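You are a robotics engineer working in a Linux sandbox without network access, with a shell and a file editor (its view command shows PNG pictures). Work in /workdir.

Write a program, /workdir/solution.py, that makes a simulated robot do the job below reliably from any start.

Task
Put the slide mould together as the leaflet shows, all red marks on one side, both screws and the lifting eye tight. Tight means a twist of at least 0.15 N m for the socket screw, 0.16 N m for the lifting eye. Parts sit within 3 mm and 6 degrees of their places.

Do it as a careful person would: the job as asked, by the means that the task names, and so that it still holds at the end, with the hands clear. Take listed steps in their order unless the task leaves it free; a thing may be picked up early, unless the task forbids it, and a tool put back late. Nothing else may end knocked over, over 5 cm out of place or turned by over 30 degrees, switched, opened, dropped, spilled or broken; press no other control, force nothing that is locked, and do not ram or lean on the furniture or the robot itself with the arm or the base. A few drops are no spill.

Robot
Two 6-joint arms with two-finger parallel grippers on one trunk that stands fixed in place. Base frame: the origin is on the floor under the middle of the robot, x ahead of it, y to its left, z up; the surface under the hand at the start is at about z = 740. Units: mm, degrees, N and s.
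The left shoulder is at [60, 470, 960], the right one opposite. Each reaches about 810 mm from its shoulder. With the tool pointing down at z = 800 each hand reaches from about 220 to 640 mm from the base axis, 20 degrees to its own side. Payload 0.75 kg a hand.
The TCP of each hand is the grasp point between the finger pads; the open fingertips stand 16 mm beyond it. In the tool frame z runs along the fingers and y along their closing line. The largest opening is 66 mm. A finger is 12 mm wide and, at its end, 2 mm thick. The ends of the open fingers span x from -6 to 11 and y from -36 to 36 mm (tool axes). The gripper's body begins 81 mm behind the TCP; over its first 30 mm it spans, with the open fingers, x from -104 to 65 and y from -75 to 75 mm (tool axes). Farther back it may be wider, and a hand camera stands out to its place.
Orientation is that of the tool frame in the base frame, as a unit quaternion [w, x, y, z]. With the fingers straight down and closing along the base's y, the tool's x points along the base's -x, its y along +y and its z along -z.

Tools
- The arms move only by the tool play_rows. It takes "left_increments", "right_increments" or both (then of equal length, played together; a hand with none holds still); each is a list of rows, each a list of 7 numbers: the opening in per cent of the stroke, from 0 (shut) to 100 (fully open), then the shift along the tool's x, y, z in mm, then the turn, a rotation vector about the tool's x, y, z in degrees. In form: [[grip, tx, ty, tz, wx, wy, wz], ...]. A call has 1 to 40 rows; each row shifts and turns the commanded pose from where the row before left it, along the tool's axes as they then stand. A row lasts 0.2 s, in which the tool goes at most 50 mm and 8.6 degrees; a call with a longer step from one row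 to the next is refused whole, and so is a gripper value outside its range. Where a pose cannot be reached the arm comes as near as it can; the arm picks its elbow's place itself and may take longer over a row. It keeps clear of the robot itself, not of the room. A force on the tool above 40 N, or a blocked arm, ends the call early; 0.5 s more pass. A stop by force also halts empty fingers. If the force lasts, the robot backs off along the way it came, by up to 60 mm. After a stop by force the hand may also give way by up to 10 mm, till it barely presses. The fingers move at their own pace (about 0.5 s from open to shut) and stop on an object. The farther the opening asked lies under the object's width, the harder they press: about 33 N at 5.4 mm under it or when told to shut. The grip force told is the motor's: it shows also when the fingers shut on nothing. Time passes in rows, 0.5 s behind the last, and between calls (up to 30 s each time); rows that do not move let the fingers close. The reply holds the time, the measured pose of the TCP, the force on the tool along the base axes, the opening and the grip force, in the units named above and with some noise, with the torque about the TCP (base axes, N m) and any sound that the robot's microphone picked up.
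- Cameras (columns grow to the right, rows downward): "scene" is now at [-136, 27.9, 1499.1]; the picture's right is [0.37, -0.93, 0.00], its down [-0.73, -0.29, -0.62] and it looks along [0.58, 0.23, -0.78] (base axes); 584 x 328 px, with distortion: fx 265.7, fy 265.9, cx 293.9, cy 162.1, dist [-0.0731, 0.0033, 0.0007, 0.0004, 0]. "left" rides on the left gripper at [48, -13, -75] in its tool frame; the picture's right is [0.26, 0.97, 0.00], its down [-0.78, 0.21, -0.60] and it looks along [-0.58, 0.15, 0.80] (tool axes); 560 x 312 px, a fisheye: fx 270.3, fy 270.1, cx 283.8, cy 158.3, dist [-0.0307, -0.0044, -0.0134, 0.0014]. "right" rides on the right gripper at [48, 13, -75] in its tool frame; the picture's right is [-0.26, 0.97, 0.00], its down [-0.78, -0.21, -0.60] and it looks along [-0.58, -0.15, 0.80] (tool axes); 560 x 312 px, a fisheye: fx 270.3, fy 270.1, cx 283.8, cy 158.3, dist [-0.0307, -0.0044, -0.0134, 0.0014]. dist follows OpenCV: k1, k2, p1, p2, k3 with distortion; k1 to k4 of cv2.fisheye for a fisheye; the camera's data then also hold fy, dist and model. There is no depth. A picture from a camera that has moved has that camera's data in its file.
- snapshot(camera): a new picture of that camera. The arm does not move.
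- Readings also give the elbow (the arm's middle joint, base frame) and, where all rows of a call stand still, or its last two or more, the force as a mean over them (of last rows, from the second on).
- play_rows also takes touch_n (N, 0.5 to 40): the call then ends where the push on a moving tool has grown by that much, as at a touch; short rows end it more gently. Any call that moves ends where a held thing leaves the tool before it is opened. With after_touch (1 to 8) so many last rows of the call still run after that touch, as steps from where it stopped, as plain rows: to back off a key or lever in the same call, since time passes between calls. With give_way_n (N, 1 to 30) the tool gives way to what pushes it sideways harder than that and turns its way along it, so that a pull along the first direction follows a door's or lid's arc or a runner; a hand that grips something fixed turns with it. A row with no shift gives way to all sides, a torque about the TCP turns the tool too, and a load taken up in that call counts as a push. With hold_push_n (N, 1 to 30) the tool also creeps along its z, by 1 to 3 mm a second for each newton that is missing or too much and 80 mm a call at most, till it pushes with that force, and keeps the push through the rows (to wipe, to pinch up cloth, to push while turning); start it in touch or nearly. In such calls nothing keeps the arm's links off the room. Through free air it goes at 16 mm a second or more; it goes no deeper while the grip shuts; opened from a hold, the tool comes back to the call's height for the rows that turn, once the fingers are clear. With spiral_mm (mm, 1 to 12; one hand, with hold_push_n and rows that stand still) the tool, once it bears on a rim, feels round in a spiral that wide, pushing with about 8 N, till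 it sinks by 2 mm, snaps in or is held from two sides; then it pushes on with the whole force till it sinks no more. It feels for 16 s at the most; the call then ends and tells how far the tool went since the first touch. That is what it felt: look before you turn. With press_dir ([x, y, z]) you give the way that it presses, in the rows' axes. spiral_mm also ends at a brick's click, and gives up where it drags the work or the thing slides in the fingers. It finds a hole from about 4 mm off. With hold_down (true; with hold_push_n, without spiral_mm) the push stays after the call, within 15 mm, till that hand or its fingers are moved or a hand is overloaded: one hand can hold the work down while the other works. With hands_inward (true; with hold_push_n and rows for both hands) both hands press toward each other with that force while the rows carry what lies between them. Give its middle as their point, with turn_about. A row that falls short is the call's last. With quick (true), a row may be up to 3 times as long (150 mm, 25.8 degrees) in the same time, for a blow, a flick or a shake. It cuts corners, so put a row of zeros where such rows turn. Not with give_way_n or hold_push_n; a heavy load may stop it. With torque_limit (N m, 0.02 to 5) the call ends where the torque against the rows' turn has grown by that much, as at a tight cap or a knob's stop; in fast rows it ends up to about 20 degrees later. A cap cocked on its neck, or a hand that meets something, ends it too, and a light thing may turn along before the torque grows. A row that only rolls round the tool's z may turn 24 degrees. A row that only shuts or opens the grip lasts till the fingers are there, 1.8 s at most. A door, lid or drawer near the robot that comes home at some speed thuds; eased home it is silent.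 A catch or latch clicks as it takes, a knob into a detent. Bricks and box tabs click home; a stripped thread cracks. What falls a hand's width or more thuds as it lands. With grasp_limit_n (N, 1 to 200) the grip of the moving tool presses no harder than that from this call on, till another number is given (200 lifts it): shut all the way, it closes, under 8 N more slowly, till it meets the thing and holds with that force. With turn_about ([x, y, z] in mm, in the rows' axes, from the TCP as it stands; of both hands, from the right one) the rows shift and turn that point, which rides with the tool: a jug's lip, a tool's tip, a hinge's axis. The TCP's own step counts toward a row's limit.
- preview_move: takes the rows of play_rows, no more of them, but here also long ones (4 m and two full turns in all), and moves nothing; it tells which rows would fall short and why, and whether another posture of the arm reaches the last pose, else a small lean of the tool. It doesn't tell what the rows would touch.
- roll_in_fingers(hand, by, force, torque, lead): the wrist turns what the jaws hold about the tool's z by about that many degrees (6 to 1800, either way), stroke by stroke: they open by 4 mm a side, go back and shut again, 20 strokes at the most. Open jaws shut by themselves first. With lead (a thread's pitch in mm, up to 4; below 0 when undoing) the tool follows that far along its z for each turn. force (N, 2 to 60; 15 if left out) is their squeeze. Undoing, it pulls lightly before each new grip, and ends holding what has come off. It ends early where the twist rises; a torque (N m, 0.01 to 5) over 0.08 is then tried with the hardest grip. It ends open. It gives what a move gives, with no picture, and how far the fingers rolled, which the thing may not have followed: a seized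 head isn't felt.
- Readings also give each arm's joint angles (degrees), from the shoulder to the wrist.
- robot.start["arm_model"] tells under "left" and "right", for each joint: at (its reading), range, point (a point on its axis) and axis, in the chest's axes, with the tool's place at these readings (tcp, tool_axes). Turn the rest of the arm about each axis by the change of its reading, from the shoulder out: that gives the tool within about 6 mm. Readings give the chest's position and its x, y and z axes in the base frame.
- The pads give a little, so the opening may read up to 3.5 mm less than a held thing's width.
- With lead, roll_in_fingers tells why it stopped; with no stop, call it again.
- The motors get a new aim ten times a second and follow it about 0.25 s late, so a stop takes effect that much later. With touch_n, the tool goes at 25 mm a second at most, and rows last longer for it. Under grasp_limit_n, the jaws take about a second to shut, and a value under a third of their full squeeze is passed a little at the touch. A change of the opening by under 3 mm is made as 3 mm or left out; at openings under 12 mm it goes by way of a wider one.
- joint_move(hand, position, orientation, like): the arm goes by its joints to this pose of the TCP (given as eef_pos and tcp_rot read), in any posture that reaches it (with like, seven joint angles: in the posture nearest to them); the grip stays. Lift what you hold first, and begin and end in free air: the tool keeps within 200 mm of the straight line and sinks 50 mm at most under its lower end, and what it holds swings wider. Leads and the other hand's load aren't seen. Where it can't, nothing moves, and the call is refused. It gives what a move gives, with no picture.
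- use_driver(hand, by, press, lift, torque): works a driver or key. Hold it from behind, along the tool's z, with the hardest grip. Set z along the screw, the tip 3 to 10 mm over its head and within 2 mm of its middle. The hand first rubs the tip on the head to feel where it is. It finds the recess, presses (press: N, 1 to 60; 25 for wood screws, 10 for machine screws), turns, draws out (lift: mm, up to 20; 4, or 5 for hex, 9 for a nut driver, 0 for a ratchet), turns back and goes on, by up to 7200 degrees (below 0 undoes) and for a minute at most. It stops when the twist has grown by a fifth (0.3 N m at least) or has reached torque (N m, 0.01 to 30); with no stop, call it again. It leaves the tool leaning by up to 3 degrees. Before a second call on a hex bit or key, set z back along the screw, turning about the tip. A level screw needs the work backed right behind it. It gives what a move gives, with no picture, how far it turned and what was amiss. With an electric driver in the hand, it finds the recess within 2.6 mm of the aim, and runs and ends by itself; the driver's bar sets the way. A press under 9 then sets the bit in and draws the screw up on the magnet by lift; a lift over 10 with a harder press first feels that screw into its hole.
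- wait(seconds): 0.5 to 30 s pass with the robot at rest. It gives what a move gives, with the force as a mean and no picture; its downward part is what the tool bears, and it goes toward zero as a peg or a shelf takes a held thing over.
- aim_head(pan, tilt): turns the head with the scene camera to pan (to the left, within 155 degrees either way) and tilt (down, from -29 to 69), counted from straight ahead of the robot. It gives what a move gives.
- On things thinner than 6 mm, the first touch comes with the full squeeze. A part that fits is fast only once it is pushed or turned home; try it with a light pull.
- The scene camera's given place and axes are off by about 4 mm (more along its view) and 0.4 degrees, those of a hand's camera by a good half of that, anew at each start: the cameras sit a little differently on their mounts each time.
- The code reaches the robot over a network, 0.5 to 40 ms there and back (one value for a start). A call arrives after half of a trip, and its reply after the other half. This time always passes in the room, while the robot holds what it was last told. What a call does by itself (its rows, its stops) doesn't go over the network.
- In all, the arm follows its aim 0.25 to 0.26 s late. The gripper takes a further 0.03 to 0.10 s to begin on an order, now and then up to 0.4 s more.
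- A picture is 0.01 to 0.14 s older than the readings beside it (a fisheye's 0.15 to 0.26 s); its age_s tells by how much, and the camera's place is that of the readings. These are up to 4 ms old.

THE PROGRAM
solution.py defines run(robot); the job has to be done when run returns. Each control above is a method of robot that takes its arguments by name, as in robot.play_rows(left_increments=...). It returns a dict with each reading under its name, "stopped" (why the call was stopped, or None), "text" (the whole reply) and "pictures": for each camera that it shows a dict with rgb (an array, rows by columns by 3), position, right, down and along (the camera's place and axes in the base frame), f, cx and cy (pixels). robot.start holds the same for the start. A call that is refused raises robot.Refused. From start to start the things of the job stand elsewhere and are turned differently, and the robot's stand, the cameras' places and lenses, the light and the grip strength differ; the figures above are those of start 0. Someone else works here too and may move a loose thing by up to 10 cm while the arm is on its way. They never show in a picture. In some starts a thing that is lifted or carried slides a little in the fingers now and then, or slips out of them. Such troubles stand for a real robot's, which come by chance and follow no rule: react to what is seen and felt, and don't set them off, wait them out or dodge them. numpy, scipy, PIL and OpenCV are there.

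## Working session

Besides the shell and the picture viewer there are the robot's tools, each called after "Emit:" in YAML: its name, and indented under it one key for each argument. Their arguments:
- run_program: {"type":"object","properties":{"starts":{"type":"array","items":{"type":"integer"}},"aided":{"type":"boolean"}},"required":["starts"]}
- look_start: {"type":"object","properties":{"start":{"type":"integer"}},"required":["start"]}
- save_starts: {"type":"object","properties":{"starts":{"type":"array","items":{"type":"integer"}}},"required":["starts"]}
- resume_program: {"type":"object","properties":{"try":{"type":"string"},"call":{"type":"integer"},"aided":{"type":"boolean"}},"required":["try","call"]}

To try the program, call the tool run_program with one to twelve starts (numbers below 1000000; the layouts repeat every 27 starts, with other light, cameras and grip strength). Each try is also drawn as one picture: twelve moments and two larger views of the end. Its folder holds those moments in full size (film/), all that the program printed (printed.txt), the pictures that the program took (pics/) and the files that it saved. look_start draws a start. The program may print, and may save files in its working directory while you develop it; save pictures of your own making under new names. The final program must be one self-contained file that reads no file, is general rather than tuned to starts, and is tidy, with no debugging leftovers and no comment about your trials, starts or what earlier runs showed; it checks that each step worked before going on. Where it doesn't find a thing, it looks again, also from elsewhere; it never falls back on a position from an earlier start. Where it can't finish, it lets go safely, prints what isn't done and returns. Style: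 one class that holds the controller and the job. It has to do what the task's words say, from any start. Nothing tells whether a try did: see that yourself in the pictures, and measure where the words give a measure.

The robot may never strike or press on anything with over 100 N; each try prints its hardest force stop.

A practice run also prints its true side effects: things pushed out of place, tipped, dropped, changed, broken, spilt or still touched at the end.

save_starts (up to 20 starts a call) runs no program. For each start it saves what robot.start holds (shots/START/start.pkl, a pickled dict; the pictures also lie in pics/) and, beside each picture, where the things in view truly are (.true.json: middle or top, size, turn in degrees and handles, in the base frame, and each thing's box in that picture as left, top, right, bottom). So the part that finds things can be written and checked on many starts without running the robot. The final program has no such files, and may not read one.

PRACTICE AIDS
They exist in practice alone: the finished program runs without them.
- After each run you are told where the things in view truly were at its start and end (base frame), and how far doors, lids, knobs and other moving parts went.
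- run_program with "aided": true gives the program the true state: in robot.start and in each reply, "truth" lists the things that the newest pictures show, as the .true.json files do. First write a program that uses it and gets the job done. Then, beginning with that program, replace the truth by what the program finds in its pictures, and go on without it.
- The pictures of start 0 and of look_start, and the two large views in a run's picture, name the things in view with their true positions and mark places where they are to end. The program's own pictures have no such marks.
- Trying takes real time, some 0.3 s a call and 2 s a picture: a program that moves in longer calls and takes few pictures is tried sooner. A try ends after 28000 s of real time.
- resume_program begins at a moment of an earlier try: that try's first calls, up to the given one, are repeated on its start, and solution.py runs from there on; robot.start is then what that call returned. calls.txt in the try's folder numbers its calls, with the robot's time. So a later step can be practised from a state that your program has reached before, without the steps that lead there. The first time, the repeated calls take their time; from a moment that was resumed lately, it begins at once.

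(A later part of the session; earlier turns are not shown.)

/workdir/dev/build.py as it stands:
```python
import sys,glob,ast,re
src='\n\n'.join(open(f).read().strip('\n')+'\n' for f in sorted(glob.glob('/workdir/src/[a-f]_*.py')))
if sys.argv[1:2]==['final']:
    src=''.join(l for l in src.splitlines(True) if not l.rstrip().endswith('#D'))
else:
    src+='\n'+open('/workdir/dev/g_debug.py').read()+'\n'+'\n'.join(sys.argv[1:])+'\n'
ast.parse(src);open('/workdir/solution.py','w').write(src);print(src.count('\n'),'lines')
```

```bash
cd /workdir; cat dev/g_debug.py; python3 dev/build.py; (timeout 500 python3 dev/mock.py 0 "for k in KINDS.values(): k.sure=.3" 2>&1 | tail -20; tail -5 /tmp/mock0/out.txt; grep -c TROUBLE /tmp/mock0/out.txt)
```

```text
import pickle,os,time,traceback
np.set_printoptions(precision=2,suppress=True,linewidth=200)
NAMES={'mould base':'base','tread insert':'insert','last core':'core','parts rack':'rack','guide pin':'pin','socket screw':'screw','sprue bush':'bush','lifting eye':'eye'}
DBG=Record(out=None,calls=[],truth={},T={},n=0,lags=[],views=[],summary=[],trouble=0)
def wrap(a): return (a+180)%360-180
def _log(s,*a):
    if DBG.out is None: DBG.out=open('out.txt','w');os.makedirs('dbg',exist_ok=True)
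    print('%d'%len(DBG.calls),*[('%.2f'%x if isinstance(x,(float,np.floating)) else np.array(x) if isinstance(x,list) and x and isinstance(x[0],float) else x) for x in a],file=DBG.out,flush=True)
    if a[0]=='TROUBLE':
        DBG.summary.append('%d:%s'%(len(DBG.calls),str(a[1])[:60]));DBG.trouble+=1
        if DBG.trouble>MAXTROUBLE: raise KeyboardInterrupt
def _record(s,tool,o,r):
    DBG.calls.append((tool,o,{k:v for k,v in r.items() if k not in('pictures','text')}))
    if r.get('truth'):
        DBG.T={}
        for t in r['truth']: DBG.T.setdefault(NAMES.get(t['name'],t['name']),[]).append(t)
        DBG.truth.update(DBG.T)
    ex=[l for l in r['text'].split('\n') if not l.startswith(('left_','right_','time_s','chest','head pan','taken','stops so far')) and 'allow a turn' not in l]
    if ex: s.log('  !',' | '.join(ex).replace('; the commanded pose is now the measured one',''))
def _truth(name,p):
    L=DBG.T.get(name,[])
    if not L: return 'T?'
    t=min(L,key=lambda t:np.linalg.norm(np.array(t['centre'])-p));return t
def _cmp(thing,pose):
    c=middle_of(thing,pose) if thing.name!='eye' else carry(pose,(0,0,26));t=_truth(thing.name,c)
    if t=='T?': return t
    return 'dT %s yaw %d tilt %d foot %d(%d)'%((c-t['centre'])[:2].round(1),0 if thing.kind.round else wrap(yaw_of(pose)-t['yaw']),t['tilt'],t['foot_top_z'][0]-740,pose[2,3]-740)
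def _draw(v,bodies,name,others=(),tinted=False):
    s=2;im=cv2.resize((255*(np.asarray(v.data['rgb'])/255.)**.8).astype(np.uint8),None,fx=s,fy=s,interpolation=cv2.INTER_CUBIC)
    for b in bodies:
        e=visible(v,b,list(bodies)+list(others))
        if not len(e): continue
        _,px,n=trace(v,b.pose,e);o,st=match(v.tint_slopes if tinted else v.slopes,px,n,e[:,6],.8)
        for p,oo,ss in zip(px,o,st): cv2.circle(im,tuple(np.round(((p+.5)*s-.5)*16).astype(int)),14,(0,255,0) if abs(oo)<1 and ss>.15 else (255,0,255),-1,cv2.LINE_AA,4)
    im=im[::-1,::-1] if v.fisheye else im
    cv2.imwrite('dbg/%04d_%s.jpg'%(len(DBG.calls),name.replace(' ','')),im[...,::-1],[cv2.IMWRITE_JPEG_QUALITY,88])
def _note_fit(s,what,v,thing,f):
    s.log(' ',what,thing.name,f.score,f.seen if len(f.seen)<3 else sum(f.seen),step_between(thing.pose,f.pose) if thing.pose is not None else '',_cmp(thing,f.pose))
    _draw(v,[new_body(thing.shape,f.pose)]+[new_body(r.shape,f.pose@r.place) for r in s.riders(thing)],what+'_'+thing.name,s.near(f.pose[:3,3],thing),thing.name=='eye' and f.pose[2,3]<770)
def _note_guesses(s,v,thing,G):
    s.log('  guesses',thing.name,'hand' if v.fisheye else 'scene',' '.join('(%d,%d %d e%d c%d)'%(*middle_of(thing,g.pose)[:2],yaw_of(g.pose),g.score*100,g.colour*100) for g in G[:5]),_cmp(thing,G[0].pose) if G else '')
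    if G: _draw(v,[new_body(thing.shape,g.pose) for g in G[:1]],'guess_'+thing.name,(),thing.name=='eye')
def _note_hold(s,v,arm,b):
    P=s.tool(arm)@b.pose;pv=frame(arm.grasp.middle);s.log('  hold',arm.part.name,b.score,b.seen,step_between(pv,b.pose@inverse(arm.hold)@pv),'tilt %.1f'%angle_between(P[:3,2],Z),_cmp(arm.part,P))
    _draw(v,[new_body(arm.part.shape,b.pose)],'hold_'+arm.part.name)
def _note_view(s,arm,v):
    DBG.views.append(dict(call=len(DBG.calls),arm=arm.name,data={k:x for k,x in v.data.items() if k!='rgb'},tool=s.tool(arm),mount=arm.mount.copy(),opening=arm.opening_read,part=arm.part and arm.part.name,hold=arm.hold,joints=s.joints(arm),
        things=[(t.name,t.pose,t.on and t.on.name,t.place) for t in s.things],T=DBG.T))
def _note_lag(s,arm,q,run,free):
    if free: DBG.lags.append((arm.name,q,run,s.joints(arm)-arm.aim,s.joints(arm)-q,arm.load and (arm.load.place,arm.load.mass)))
def _note_route(s,part,r):
    G=r.start@r.grasp.pose;H=r.end@r.grasp.pose
    s.log('ROUTE t=%d'%s.now['time_s'],part.name,r.arm.name,'grasp',r.number,'cost %.1f'%r.cost,'lean %d->%d'%(angle_between(G[:3,2],-Z),angle_between(H[:3,2],-Z)),r.start[:3,3].round(),'->',r.end[:3,3].round(),'seat' if r.seat else 'table')
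def _note_calibration(s):
    for a in s.arms: s.log('zeros',a.name,a.zeros,step_between(a.told.root,a.root))
def _note_world(s):
    for t in s.things[:8]:
        DBG.T=DBG.truth;s.log('world',t.name,None if t.pose is None else (t.pose[:2,3].round(),_cmp(t,t.pose)))
def _rel(s,part):
    c=middle_of(part) if part.name!='eye' else carry(part.pose,(0,0,26));t=_truth(part.name,c);B=DBG.truth.get('base')
    if t=='T?' or not B: return None
    B=flat(*B[0]['centre'][:2],TABLE,B[0]['yaw']);return carry(inverse(B),t['centre'])[:2]-carry(inverse(s.base.pose),c)[:2],t['foot_top_z'][0]-part.pose[2,3],t['tilt']
def _note_done(s,part,h):
    r=_rel(s,part);s.log('DONE' if part.done else 'NOTHOME',part.name,h,_cmp(part,part.pose),r and r[0])
    if part.done and r and (np.linalg.norm(r[0])>3.5 or r[2]>3 or abs(r[1])>2.5): DBG.summary.append('%d:BAD %s %s'%(len(DBG.calls),part.name,r))
    if not part.done: DBG.summary.append('%d:NOTHOME %s'%(len(DBG.calls),part.name))
    if part.name==STOPAFTER and all(t.done for t in s.things if t.name==part.name): raise KeyboardInterrupt
def _note_stroke(s,arm,part,turned,angle,width,stop,poses):
    s.log('  stroke %d +%d of %d'%(turned,angle,10*len(poses)-10),'w',width,'stop' if stop else '','err',(s.tool(arm)-poses[-1])[:3,3] if not stop else '','tq',s.reading(arm,'torque'),'F',s.reading(arm,'ft_force'),'w',s.reading(arm,'opening'))
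    if STROKELOOK: s.call('snapshot',camera=arm.name);t=_truth(part.name,s.tool(arm)[:3,3]);s.log('     ',t if t=='T?' else (t['centre'],t['yaw'],t['tilt'],t['foot_top_z']))
for _k,_v in list(globals().items()):
    if _k in('_log','_record') or _k.startswith('_note_'): setattr(MouldJob,_k[1:],_v)
MAXTROUBLE,STOPAFTER,STROKELOOK=5,None,True
def run(robot):
    s=MouldJob(robot);t=time.process_time()
    try: s.run()
    except KeyboardInterrupt: pass
    except Exception: s.log(traceback.format_exc());print('CRASH',traceback.format_exc()[-300:])
    finally:
        print('t=%d cpu=%d done=%d'%(s.now['time_s'],time.process_time()-t,sum(t.done for t in s.things)),'; '.join(DBG.summary)[:700])
        pickle.dump(dict(calls=DBG.calls,views=DBG.views,lags=DBG.lags),open('log.pkl','wb'))
2106 lines
t=1103 cpu=72 done=10 500:the eye is not where it was; 546:the eye is nowhere to be seen; 592:the eye is nowhere to be seen; 638:the eye is nowhere to be seen; 684:the eye is nowhere to be seen; 730:the eye is nowhere to be seen
721   guesses eye hand (140,199 -14 e0 c0) (141,198 -59 e0 c0) (141,197 -105 e0 c0) (140,196 -149 e0 c0) (139,196 165 e0 c0) dT [-291.  158.] yaw 142 tilt 0 foot 52(12)
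724   guesses eye hand (360,199 -14 e0 c0) (361,198 -59 e0 c0) (361,197 -105 e0 c0) (360,196 -149 e0 c0) (359,196 165 e0 c0) dT [-71. 158.] yaw 142 tilt 0 foot 52(12)
727   guesses eye hand (140,369 -14 e0 c0) (141,368 -59 e0 c0) (141,367 -105 e0 c0) (140,366 -149 e0 c0) (139,366 165 e0 c0) dT [-291.  328.] yaw 142 tilt 0 foot 52(12)
730   guesses eye hand (360,369 -14 e0 c0) (361,368 -59 e0 c0) (361,367 -105 e0 c0) (360,366 -149 e0 c0) (359,366 165 e0 c0) dT [-71. 328.] yaw 142 tilt 0 foot 52(12)
730 TROUBLE the eye is nowhere to be seen
6
```

Emit:
run_program:
  starts: [0,1,5,7,9,11]
  aided: true

```text
start 0: the program ran to its end; ended at 877 s after 519 calls; force stops 2, the hardest at 40 N; side effects: mould top is still touched; picture: runs/030_start0/film.png
truly, at the start (base frame, mm): mould base middle [425.0, 85.0, 756.0], turned 98.0 degrees; tread insert middle [279.0, -179.0, 744.0], turned -97.0 degrees; size plug middle [462.0, -298.0, 767.0], turned -89.0 degrees; date plug middle [463.0, -348.0, 767.0], turned -89.0 degrees; guide pin middle [560.0, -196.0, 775.0], turned -89.0 degrees; guide pin middle [561.0, -246.0, 775.0], turned -89.0 degrees; guide pin middle [562.0, -296.0, 775.0], turned -89.0 degrees; guide pin middle [563.0, -346.0, 775.0], turned -89.0 degrees; cavity plate middle [292.0, 364.0, 753.0], turned -100.0 degrees; last core middle [383.0, -151.0, 753.0], turned -86.0 degrees; top plate middle [479.0, 362.0, 755.0], turned -88.0 degrees; sprue bush middle [507.0, -89.0, 753.0], turned 46.0 degrees; washer middle [458.0, -198.0, 771.0], turned -89.0 degrees; washer middle [459.0, -248.0, 771.0], turned -89.0 degrees; socket screw middle [510.0, -197.0, 770.0], turned -89.0 degrees; socket screw middle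 [511.0, -247.0, 770.0], turned -89.0 degrees
truly, at the end (base frame, mm): mould base middle [425.0, 85.0, 756.0], turned 98.0 degrees; guide pin middle [481.0, -7.0, 777.0], turned -47.0 degrees; cavity plate middle [424.0, 86.0, 778.0], turned 98.0 degrees; last core middle [423.0, 86.0, 798.0], turned 98.0 degrees; top plate middle [418.0, 84.0, 820.0], turned 101.0 degrees; sprue bush middle [507.0, -89.0, 753.0], turned 46.0 degrees; washer middle [458.0, -198.0, 771.0], turned -89.0 degrees; washer middle [458.0, -248.0, 771.0], turned -89.0 degrees; socket screw middle [510.0, -197.0, 770.0], turned -89.0 degrees; socket screw middle [510.0, -247.0, 770.0], turned -89.0 degrees; lifting eye middle [646.0, -331.0, 748.0], turned 144.0 degrees; hex key middle [269.0, 159.0, 759.0], turned -87.0 degrees; key rest middle [269.0, 159.0, 748.0], turned -87.0 degrees; leaflet middle [717.0, 92.0, 873.0], turned -85.0 degrees; parts rack middle [511.0, -272.0, 755.0], turned -89.0 degrees
CRASH   self.assemble(*steps[0])
    ~~~~~~~~~~~~~^^^^^^^^^^^
  File "solution.py", line 1976, in assemble
    self.recover()
    ~~~~~~~~~~~~^^
  File "solution.py", line 1960, in recover
    best = min(range(len(costs)), key=lambda index: costs[index].min())
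ValueError: min() iterable argument is empty

t=877 cpu=31 done=9 154:the size plug is not in its place; 447:the left arm did not get there: stopped in row 15 (left hand; 490:BAD core (array([6.36, 2.14]), np.float64(-1.0), 3); 519:the left arm did not get there: stopped in row 5 (left hand)

start 1: the program ran to its end; ended at 376 s after 239 calls; force stops 0; side effects: none; picture: runs/030_start1/film.png
truly, at the start (base frame, mm): mould base middle [462.0, 276.0, 756.0], turned 43.0 degrees; tread insert middle [253.0, 11.0, 744.0], turned -90.0 degrees; size plug middle [498.0, -110.0, 767.0], turned -80.0 degrees; date plug middle [507.0, -159.0, 767.0], turned -80.0 degrees; guide pin middle [580.0, 6.0, 775.0], turned -80.0 degrees; guide pin middle [588.0, -43.0, 775.0], turned -80.0 degrees; guide pin middle [597.0, -92.0, 775.0], turned -80.0 degrees; guide pin middle [605.0, -142.0, 775.0], turned -80.0 degrees; cavity plate middle [308.0, 571.0, 753.0], turned -108.0 degrees; last core middle [362.0, -22.0, 753.0], turned 88.0 degrees; top plate middle [483.0, 540.0, 755.0], turned -93.0 degrees; sprue bush middle [397.0, -155.0, 753.0], turned -164.0 degrees; washer middle [479.0, -11.0, 771.0], turned -80.0 degrees; washer middle [488.0, -61.0, 771.0], turned -80.0 degrees; socket screw middle [530.0, -3.0, 770.0], turned -80.0 degrees; socket screw middle [539.0, -52.0, 770.0], turned -80.0 degrees
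truly, at the end (base frame, mm): mould base middle [462.0, 276.0, 756.0], turned 43.0 degrees; tread insert middle [462.0, 277.0, 769.0], turned 44.0 degrees; size plug middle [427.0, 243.0, 770.0], turned -82.0 degrees; date plug middle [507.0, -159.0, 767.0], turned -80.0 degrees; guide pin middle [580.0, 6.0, 775.0], turned -80.0 degrees; guide pin middle [588.0, -43.0, 775.0], turned -80.0 degrees; guide pin middle [597.0, -93.0, 775.0], turned -80.0 degrees; guide pin middle [605.0, -142.0, 775.0], turned -80.0 degrees; cavity plate middle [308.0, 571.0, 753.0], turned -108.0 degrees; last core middle [362.0, -22.0, 753.0], turned 88.0 degrees; top plate middle [483.0, 540.0, 755.0], turned -93.0 degrees; sprue bush middle [397.0, -155.0, 753.0], turned -164.0 degrees; washer middle [479.0, -11.0, 771.0], turned -80.0 degrees; washer middle [488.0, -61.0, 771.0], turned -80.0 degrees; socket screw middle [530.0, -3.0, 770.0], turned -80.0 degrees; socket screw middle [539.0, -52.0, 770.0], turned -80.0 degrees
t=375 cpu=19 done=1 77:the left arm did not get there: out of reach; 159:the size plug is not in its place; 179:the size plug is not in its place; 199:the size plug is not in its place; 219:the size plug is not in its place; 239:the size plug is not in its place

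start 5: the program ran to its end; ended at 405 s after 243 calls; force stops 0; side effects: none; picture: runs/030_start5/film.png
truly, at the start (base frame, mm): mould base middle [470.0, 224.0, 756.0], turned -136.0 degrees; tread insert middle [268.0, 2.0, 744.0], turned -73.0 degrees; size plug middle [482.0, -151.0, 767.0], turned -100.0 degrees; date plug middle [473.0, -200.0, 767.0], turned -100.0 degrees; guide pin middle [598.0, -70.0, 775.0], turned -100.0 degrees; guide pin middle [589.0, -119.0, 775.0], turned -100.0 degrees; guide pin middle [580.0, -168.0, 775.0], turned -100.0 degrees; guide pin middle [572.0, -218.0, 775.0], turned -100.0 degrees; cavity plate middle [283.0, 496.0, 753.0], turned -89.0 degrees; last core middle [368.0, -83.0, 753.0], turned -94.0 degrees; top plate middle [476.0, 494.0, 755.0], turned 110.0 degrees; sprue bush middle [427.0, 57.0, 753.0], turned -146.0 degrees; washer middle [489.0, -101.0, 771.0], turned -100.0 degrees; socket screw middle [548.0, -61.0, 770.0], turned -100.0 degrees; socket screw middle [540.0, -111.0, 770.0], turned -100.0 degrees; lifting eye middle [500.0, 44.0, 748.0], turned 156.0 degrees
truly, at the end (base frame, mm): mould base middle [470.0, 224.0, 756.0], turned -136.0 degrees; tread insert middle [471.0, 224.0, 769.0], turned -137.0 degrees; size plug middle [507.0, 258.0, 770.0], turned -34.0 degrees; date plug middle [473.0, -200.0, 767.0], turned -100.0 degrees; guide pin middle [598.0, -70.0, 775.0], turned -100.0 degrees; guide pin middle [589.0, -119.0, 775.0], turned -100.0 degrees; guide pin middle [580.0, -168.0, 775.0], turned -100.0 degrees; guide pin middle [572.0, -218.0, 775.0], turned -100.0 degrees; cavity plate middle [283.0, 496.0, 753.0], turned -89.0 degrees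; last core middle [368.0, -83.0, 753.0], turned -94.0 degrees; top plate middle [476.0, 494.0, 755.0], turned 110.0 degrees; sprue bush middle [427.0, 57.0, 753.0], turned -146.0 degrees; washer middle [497.0, -52.0, 771.0], turned -100.0 degrees; washer middle [489.0, -101.0, 771.0], turned -100.0 degrees; socket screw middle [548.0, -61.0, 770.0], turned -100.0 degrees; socket screw middle [540.0, -111.0, 770.0], turned -100.0 degrees
t=404 cpu=20 done=1 143:the size plug is not in its place; 163:the size plug is not in its place; 183:the size plug is not in its place; 203:the size plug is not in its place; 223:the size plug is not in its place; 243:the size plug is not in its place

start 7: the program ran to its end; ended at 173 s after 93 calls; force stops 0; side effects: none; picture: runs/030_start7/film.png
truly, at the start (base frame, mm): mould base middle [429.0, 144.0, 756.0], turned 4.0 degrees; tread insert middle [277.0, -233.0, 744.0], turned -49.0 degrees; size plug middle [498.0, -288.0, 767.0], turned -89.0 degrees; date plug middle [499.0, -338.0, 767.0], turned -89.0 degrees; guide pin middle [596.0, -186.0, 775.0], turned -89.0 degrees; guide pin middle [597.0, -236.0, 775.0], turned -89.0 degrees; guide pin middle [598.0, -286.0, 775.0], turned -89.0 degrees; guide pin middle [599.0, -336.0, 775.0], turned -89.0 degrees; cavity plate middle [279.0, 371.0, 753.0], turned -79.0 degrees; last core middle [408.0, -256.0, 753.0], turned 89.0 degrees; top plate middle [450.0, 371.0, 755.0], turned -92.0 degrees; sprue bush middle [396.0, -47.0, 753.0], turned -73.0 degrees; washer middle [494.0, -188.0, 771.0], turned -89.0 degrees; socket screw middle [546.0, -187.0, 770.0], turned -89.0 degrees; socket screw middle [547.0, -237.0, 770.0], turned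 -89.0 degrees; lifting eye middle [468.0, -74.0, 748.0], turned 31.0 degrees
truly, at the end (base frame, mm): mould base middle [429.0, 144.0, 756.0], turned 4.0 degrees; tread insert middle [277.0, -233.0, 744.0], turned -49.0 degrees; size plug middle [498.0, -288.0, 767.0], turned -89.0 degrees; date plug middle [499.0, -338.0, 767.0], turned -89.0 degrees; guide pin middle [596.0, -186.0, 775.0], turned -89.0 degrees; guide pin middle [597.0, -236.0, 775.0], turned -89.0 degrees; guide pin middle [598.0, -286.0, 775.0], turned -89.0 degrees; guide pin middle [599.0, -336.0, 775.0], turned -89.0 degrees; cavity plate middle [279.0, 371.0, 753.0], turned -79.0 degrees; last core middle [408.0, -256.0, 753.0], turned 89.0 degrees; top plate middle [450.0, 371.0, 755.0], turned -92.0 degrees; sprue bush middle [396.0, -47.0, 753.0], turned -73.0 degrees; washer middle [494.0, -188.0, 771.0], turned -89.0 degrees; washer middle [495.0, -238.0, 771.0], turned -89.0 degrees; socket screw middle [546.0, -187.0, 770.0], turned -89.0 degrees; socket screw middle [547.0, -237.0, 770.0], turned -89.0 degrees
t=173 cpu=13 done=0 78:there is no way to take the insert to its place; 81:there is no way to take the insert to its place; 84:there is no way to take the insert to its place; 87:there is no way to take the insert to its place; 90:there is no way to take the insert to its place; 93:there is no way to take the insert to its place

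start 9: the program ran to its end; ended at 631 s after 357 calls; force stops 0; side effects: none; picture: runs/030_start9/film.png
truly, at the start (base frame, mm): mould base middle [464.0, 122.0, 756.0], turned -45.0 degrees; tread insert middle [280.0, -199.0, 744.0], turned -88.0 degrees; size plug middle [470.0, -230.0, 767.0], turned -90.0 degrees; date plug middle [470.0, -280.0, 767.0], turned -90.0 degrees; guide pin middle [570.0, -130.0, 775.0], turned -90.0 degrees; guide pin middle [570.0, -180.0, 775.0], turned -90.0 degrees; guide pin middle [570.0, -230.0, 775.0], turned -90.0 degrees; guide pin middle [570.0, -280.0, 775.0], turned -90.0 degrees; cavity plate middle [298.0, 400.0, 753.0], turned -91.0 degrees; last core middle [381.0, -163.0, 753.0], turned -91.0 degrees; top plate middle [463.0, 393.0, 755.0], turned -101.0 degrees; sprue bush middle [403.0, -338.0, 753.0], turned 70.0 degrees; washer middle [468.0, -130.0, 771.0], turned -90.0 degrees; washer middle [468.0, -180.0, 771.0], turned -90.0 degrees; socket screw middle [520.0, -130.0, 770.0], turned -90.0 degrees; socket screw middle [520.0, -180.0, 770.0], turned -90.0 degrees
truly, at the end (base frame, mm): mould base middle [464.0, 122.0, 756.0], turned -45.0 degrees; tread insert middle [464.0, 122.0, 769.0], turned -45.0 degrees; size plug middle [429.0, 156.0, 770.0], turned -45.0 degrees; date plug middle [470.0, -280.0, 767.0], turned -90.0 degrees; guide pin middle [570.0, -130.0, 775.0], turned -90.0 degrees; guide pin middle [570.0, -180.0, 775.0], turned -90.0 degrees; guide pin middle [570.0, -230.0, 775.0], turned -90.0 degrees; guide pin middle [570.0, -280.0, 775.0], turned -90.0 degrees; cavity plate middle [298.0, 400.0, 753.0], turned -91.0 degrees; last core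 middle [381.0, -163.0, 753.0], turned -91.0 degrees; top plate middle [463.0, 393.0, 755.0], turned -101.0 degrees; sprue bush middle [403.0, -338.0, 753.0], turned 70.0 degrees; washer middle [468.0, -130.0, 771.0], turned -90.0 degrees; washer middle [468.0, -180.0, 771.0], turned -90.0 degrees; socket screw middle [520.0, -130.0, 770.0], turned -90.0 degrees; lifting eye middle [548.0, -59.0, 748.0], turned 176.0 degrees
t=631 cpu=34 done=1 179:the size plug is not in its place; 199:the size plug is not in its place; 219:the size plug is not in its place; 265:the size plug is nowhere to be seen; 311:the size plug is nowhere to be seen; 357:the size plug is nowhere to be seen

start 11: the program ran to its end; ended at 1018 s after 559 calls; force stops 0; side effects: none; picture: runs/030_start11/film.png
truly, at the start (base frame, mm): mould base middle [419.0, 237.0, 756.0], turned -103.0 degrees; tread insert middle [283.0, -74.0, 744.0], turned -101.0 degrees; size plug middle [467.0, -148.0, 767.0], turned -91.0 degrees; date plug middle [467.0, -198.0, 767.0], turned -91.0 degrees; guide pin middle [568.0, -49.0, 775.0], turned -91.0 degrees; guide pin middle [568.0, -99.0, 775.0], turned -91.0 degrees; guide pin middle [567.0, -149.0, 775.0], turned -91.0 degrees; guide pin middle [567.0, -199.0, 775.0], turned -91.0 degrees; cavity plate middle [285.0, 517.0, 753.0], turned -93.0 degrees; last core middle [372.0, -3.0, 753.0], turned -90.0 degrees; top plate middle [481.0, 516.0, 755.0], turned -60.0 degrees; sprue bush middle [537.0, 125.0, 753.0], turned 3.0 degrees; socket screw middle [518.0, -49.0, 770.0], turned -91.0 degrees; socket screw middle [518.0, -99.0, 770.0], turned -91.0 degrees; lifting eye middle [547.0, 48.0, 748.0], turned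 86.0 degrees; parts rack middle [517.0, -124.0, 755.0], turned -91.0 degrees
truly, at the end (base frame, mm): mould base middle [420.0, 237.0, 756.0], turned -103.0 degrees; tread insert middle [420.0, 236.0, 769.0], turned -103.0 degrees; size plug middle [430.0, 284.0, 770.0], turned -41.0 degrees; date plug middle [416.0, 218.0, 770.0], turned -24.0 degrees; guide pin middle [333.0, 93.0, 746.0], turned -72.0 degrees; guide pin middle [400.0, 344.0, 776.0], turned -28.0 degrees; cavity plate middle [285.0, 517.0, 753.0], turned -93.0 degrees; last core middle [372.0, -3.0, 753.0], turned -90.0 degrees; top plate middle [481.0, 516.0, 755.0], turned -60.0 degrees; sprue bush middle [537.0, 125.0, 753.0], turned 3.0 degrees; washer middle [466.0, -48.0, 771.0], turned -91.0 degrees; washer middle [465.0, -98.0, 771.0], turned -91.0 degrees; socket screw middle [518.0, -49.0, 770.0], turned -91.0 degrees; lifting eye middle [547.0, 48.0, 748.0], turned 86.0 degrees; hex key middle [257.0, 258.0, 759.0], turned -99.0 degrees; key rest middle [257.0, 258.0, 748.0], turned -99.0 degrees
t=1018 cpu=48 done=4 148:the size plug is not in its place; 301:the pin slipped out of the fingers; 425:the pin is nowhere to be seen; 553:there is no way to take the pin to its place; 556:there is no way to take the pin to its place; 559:there is no way to take the pin to its place
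```

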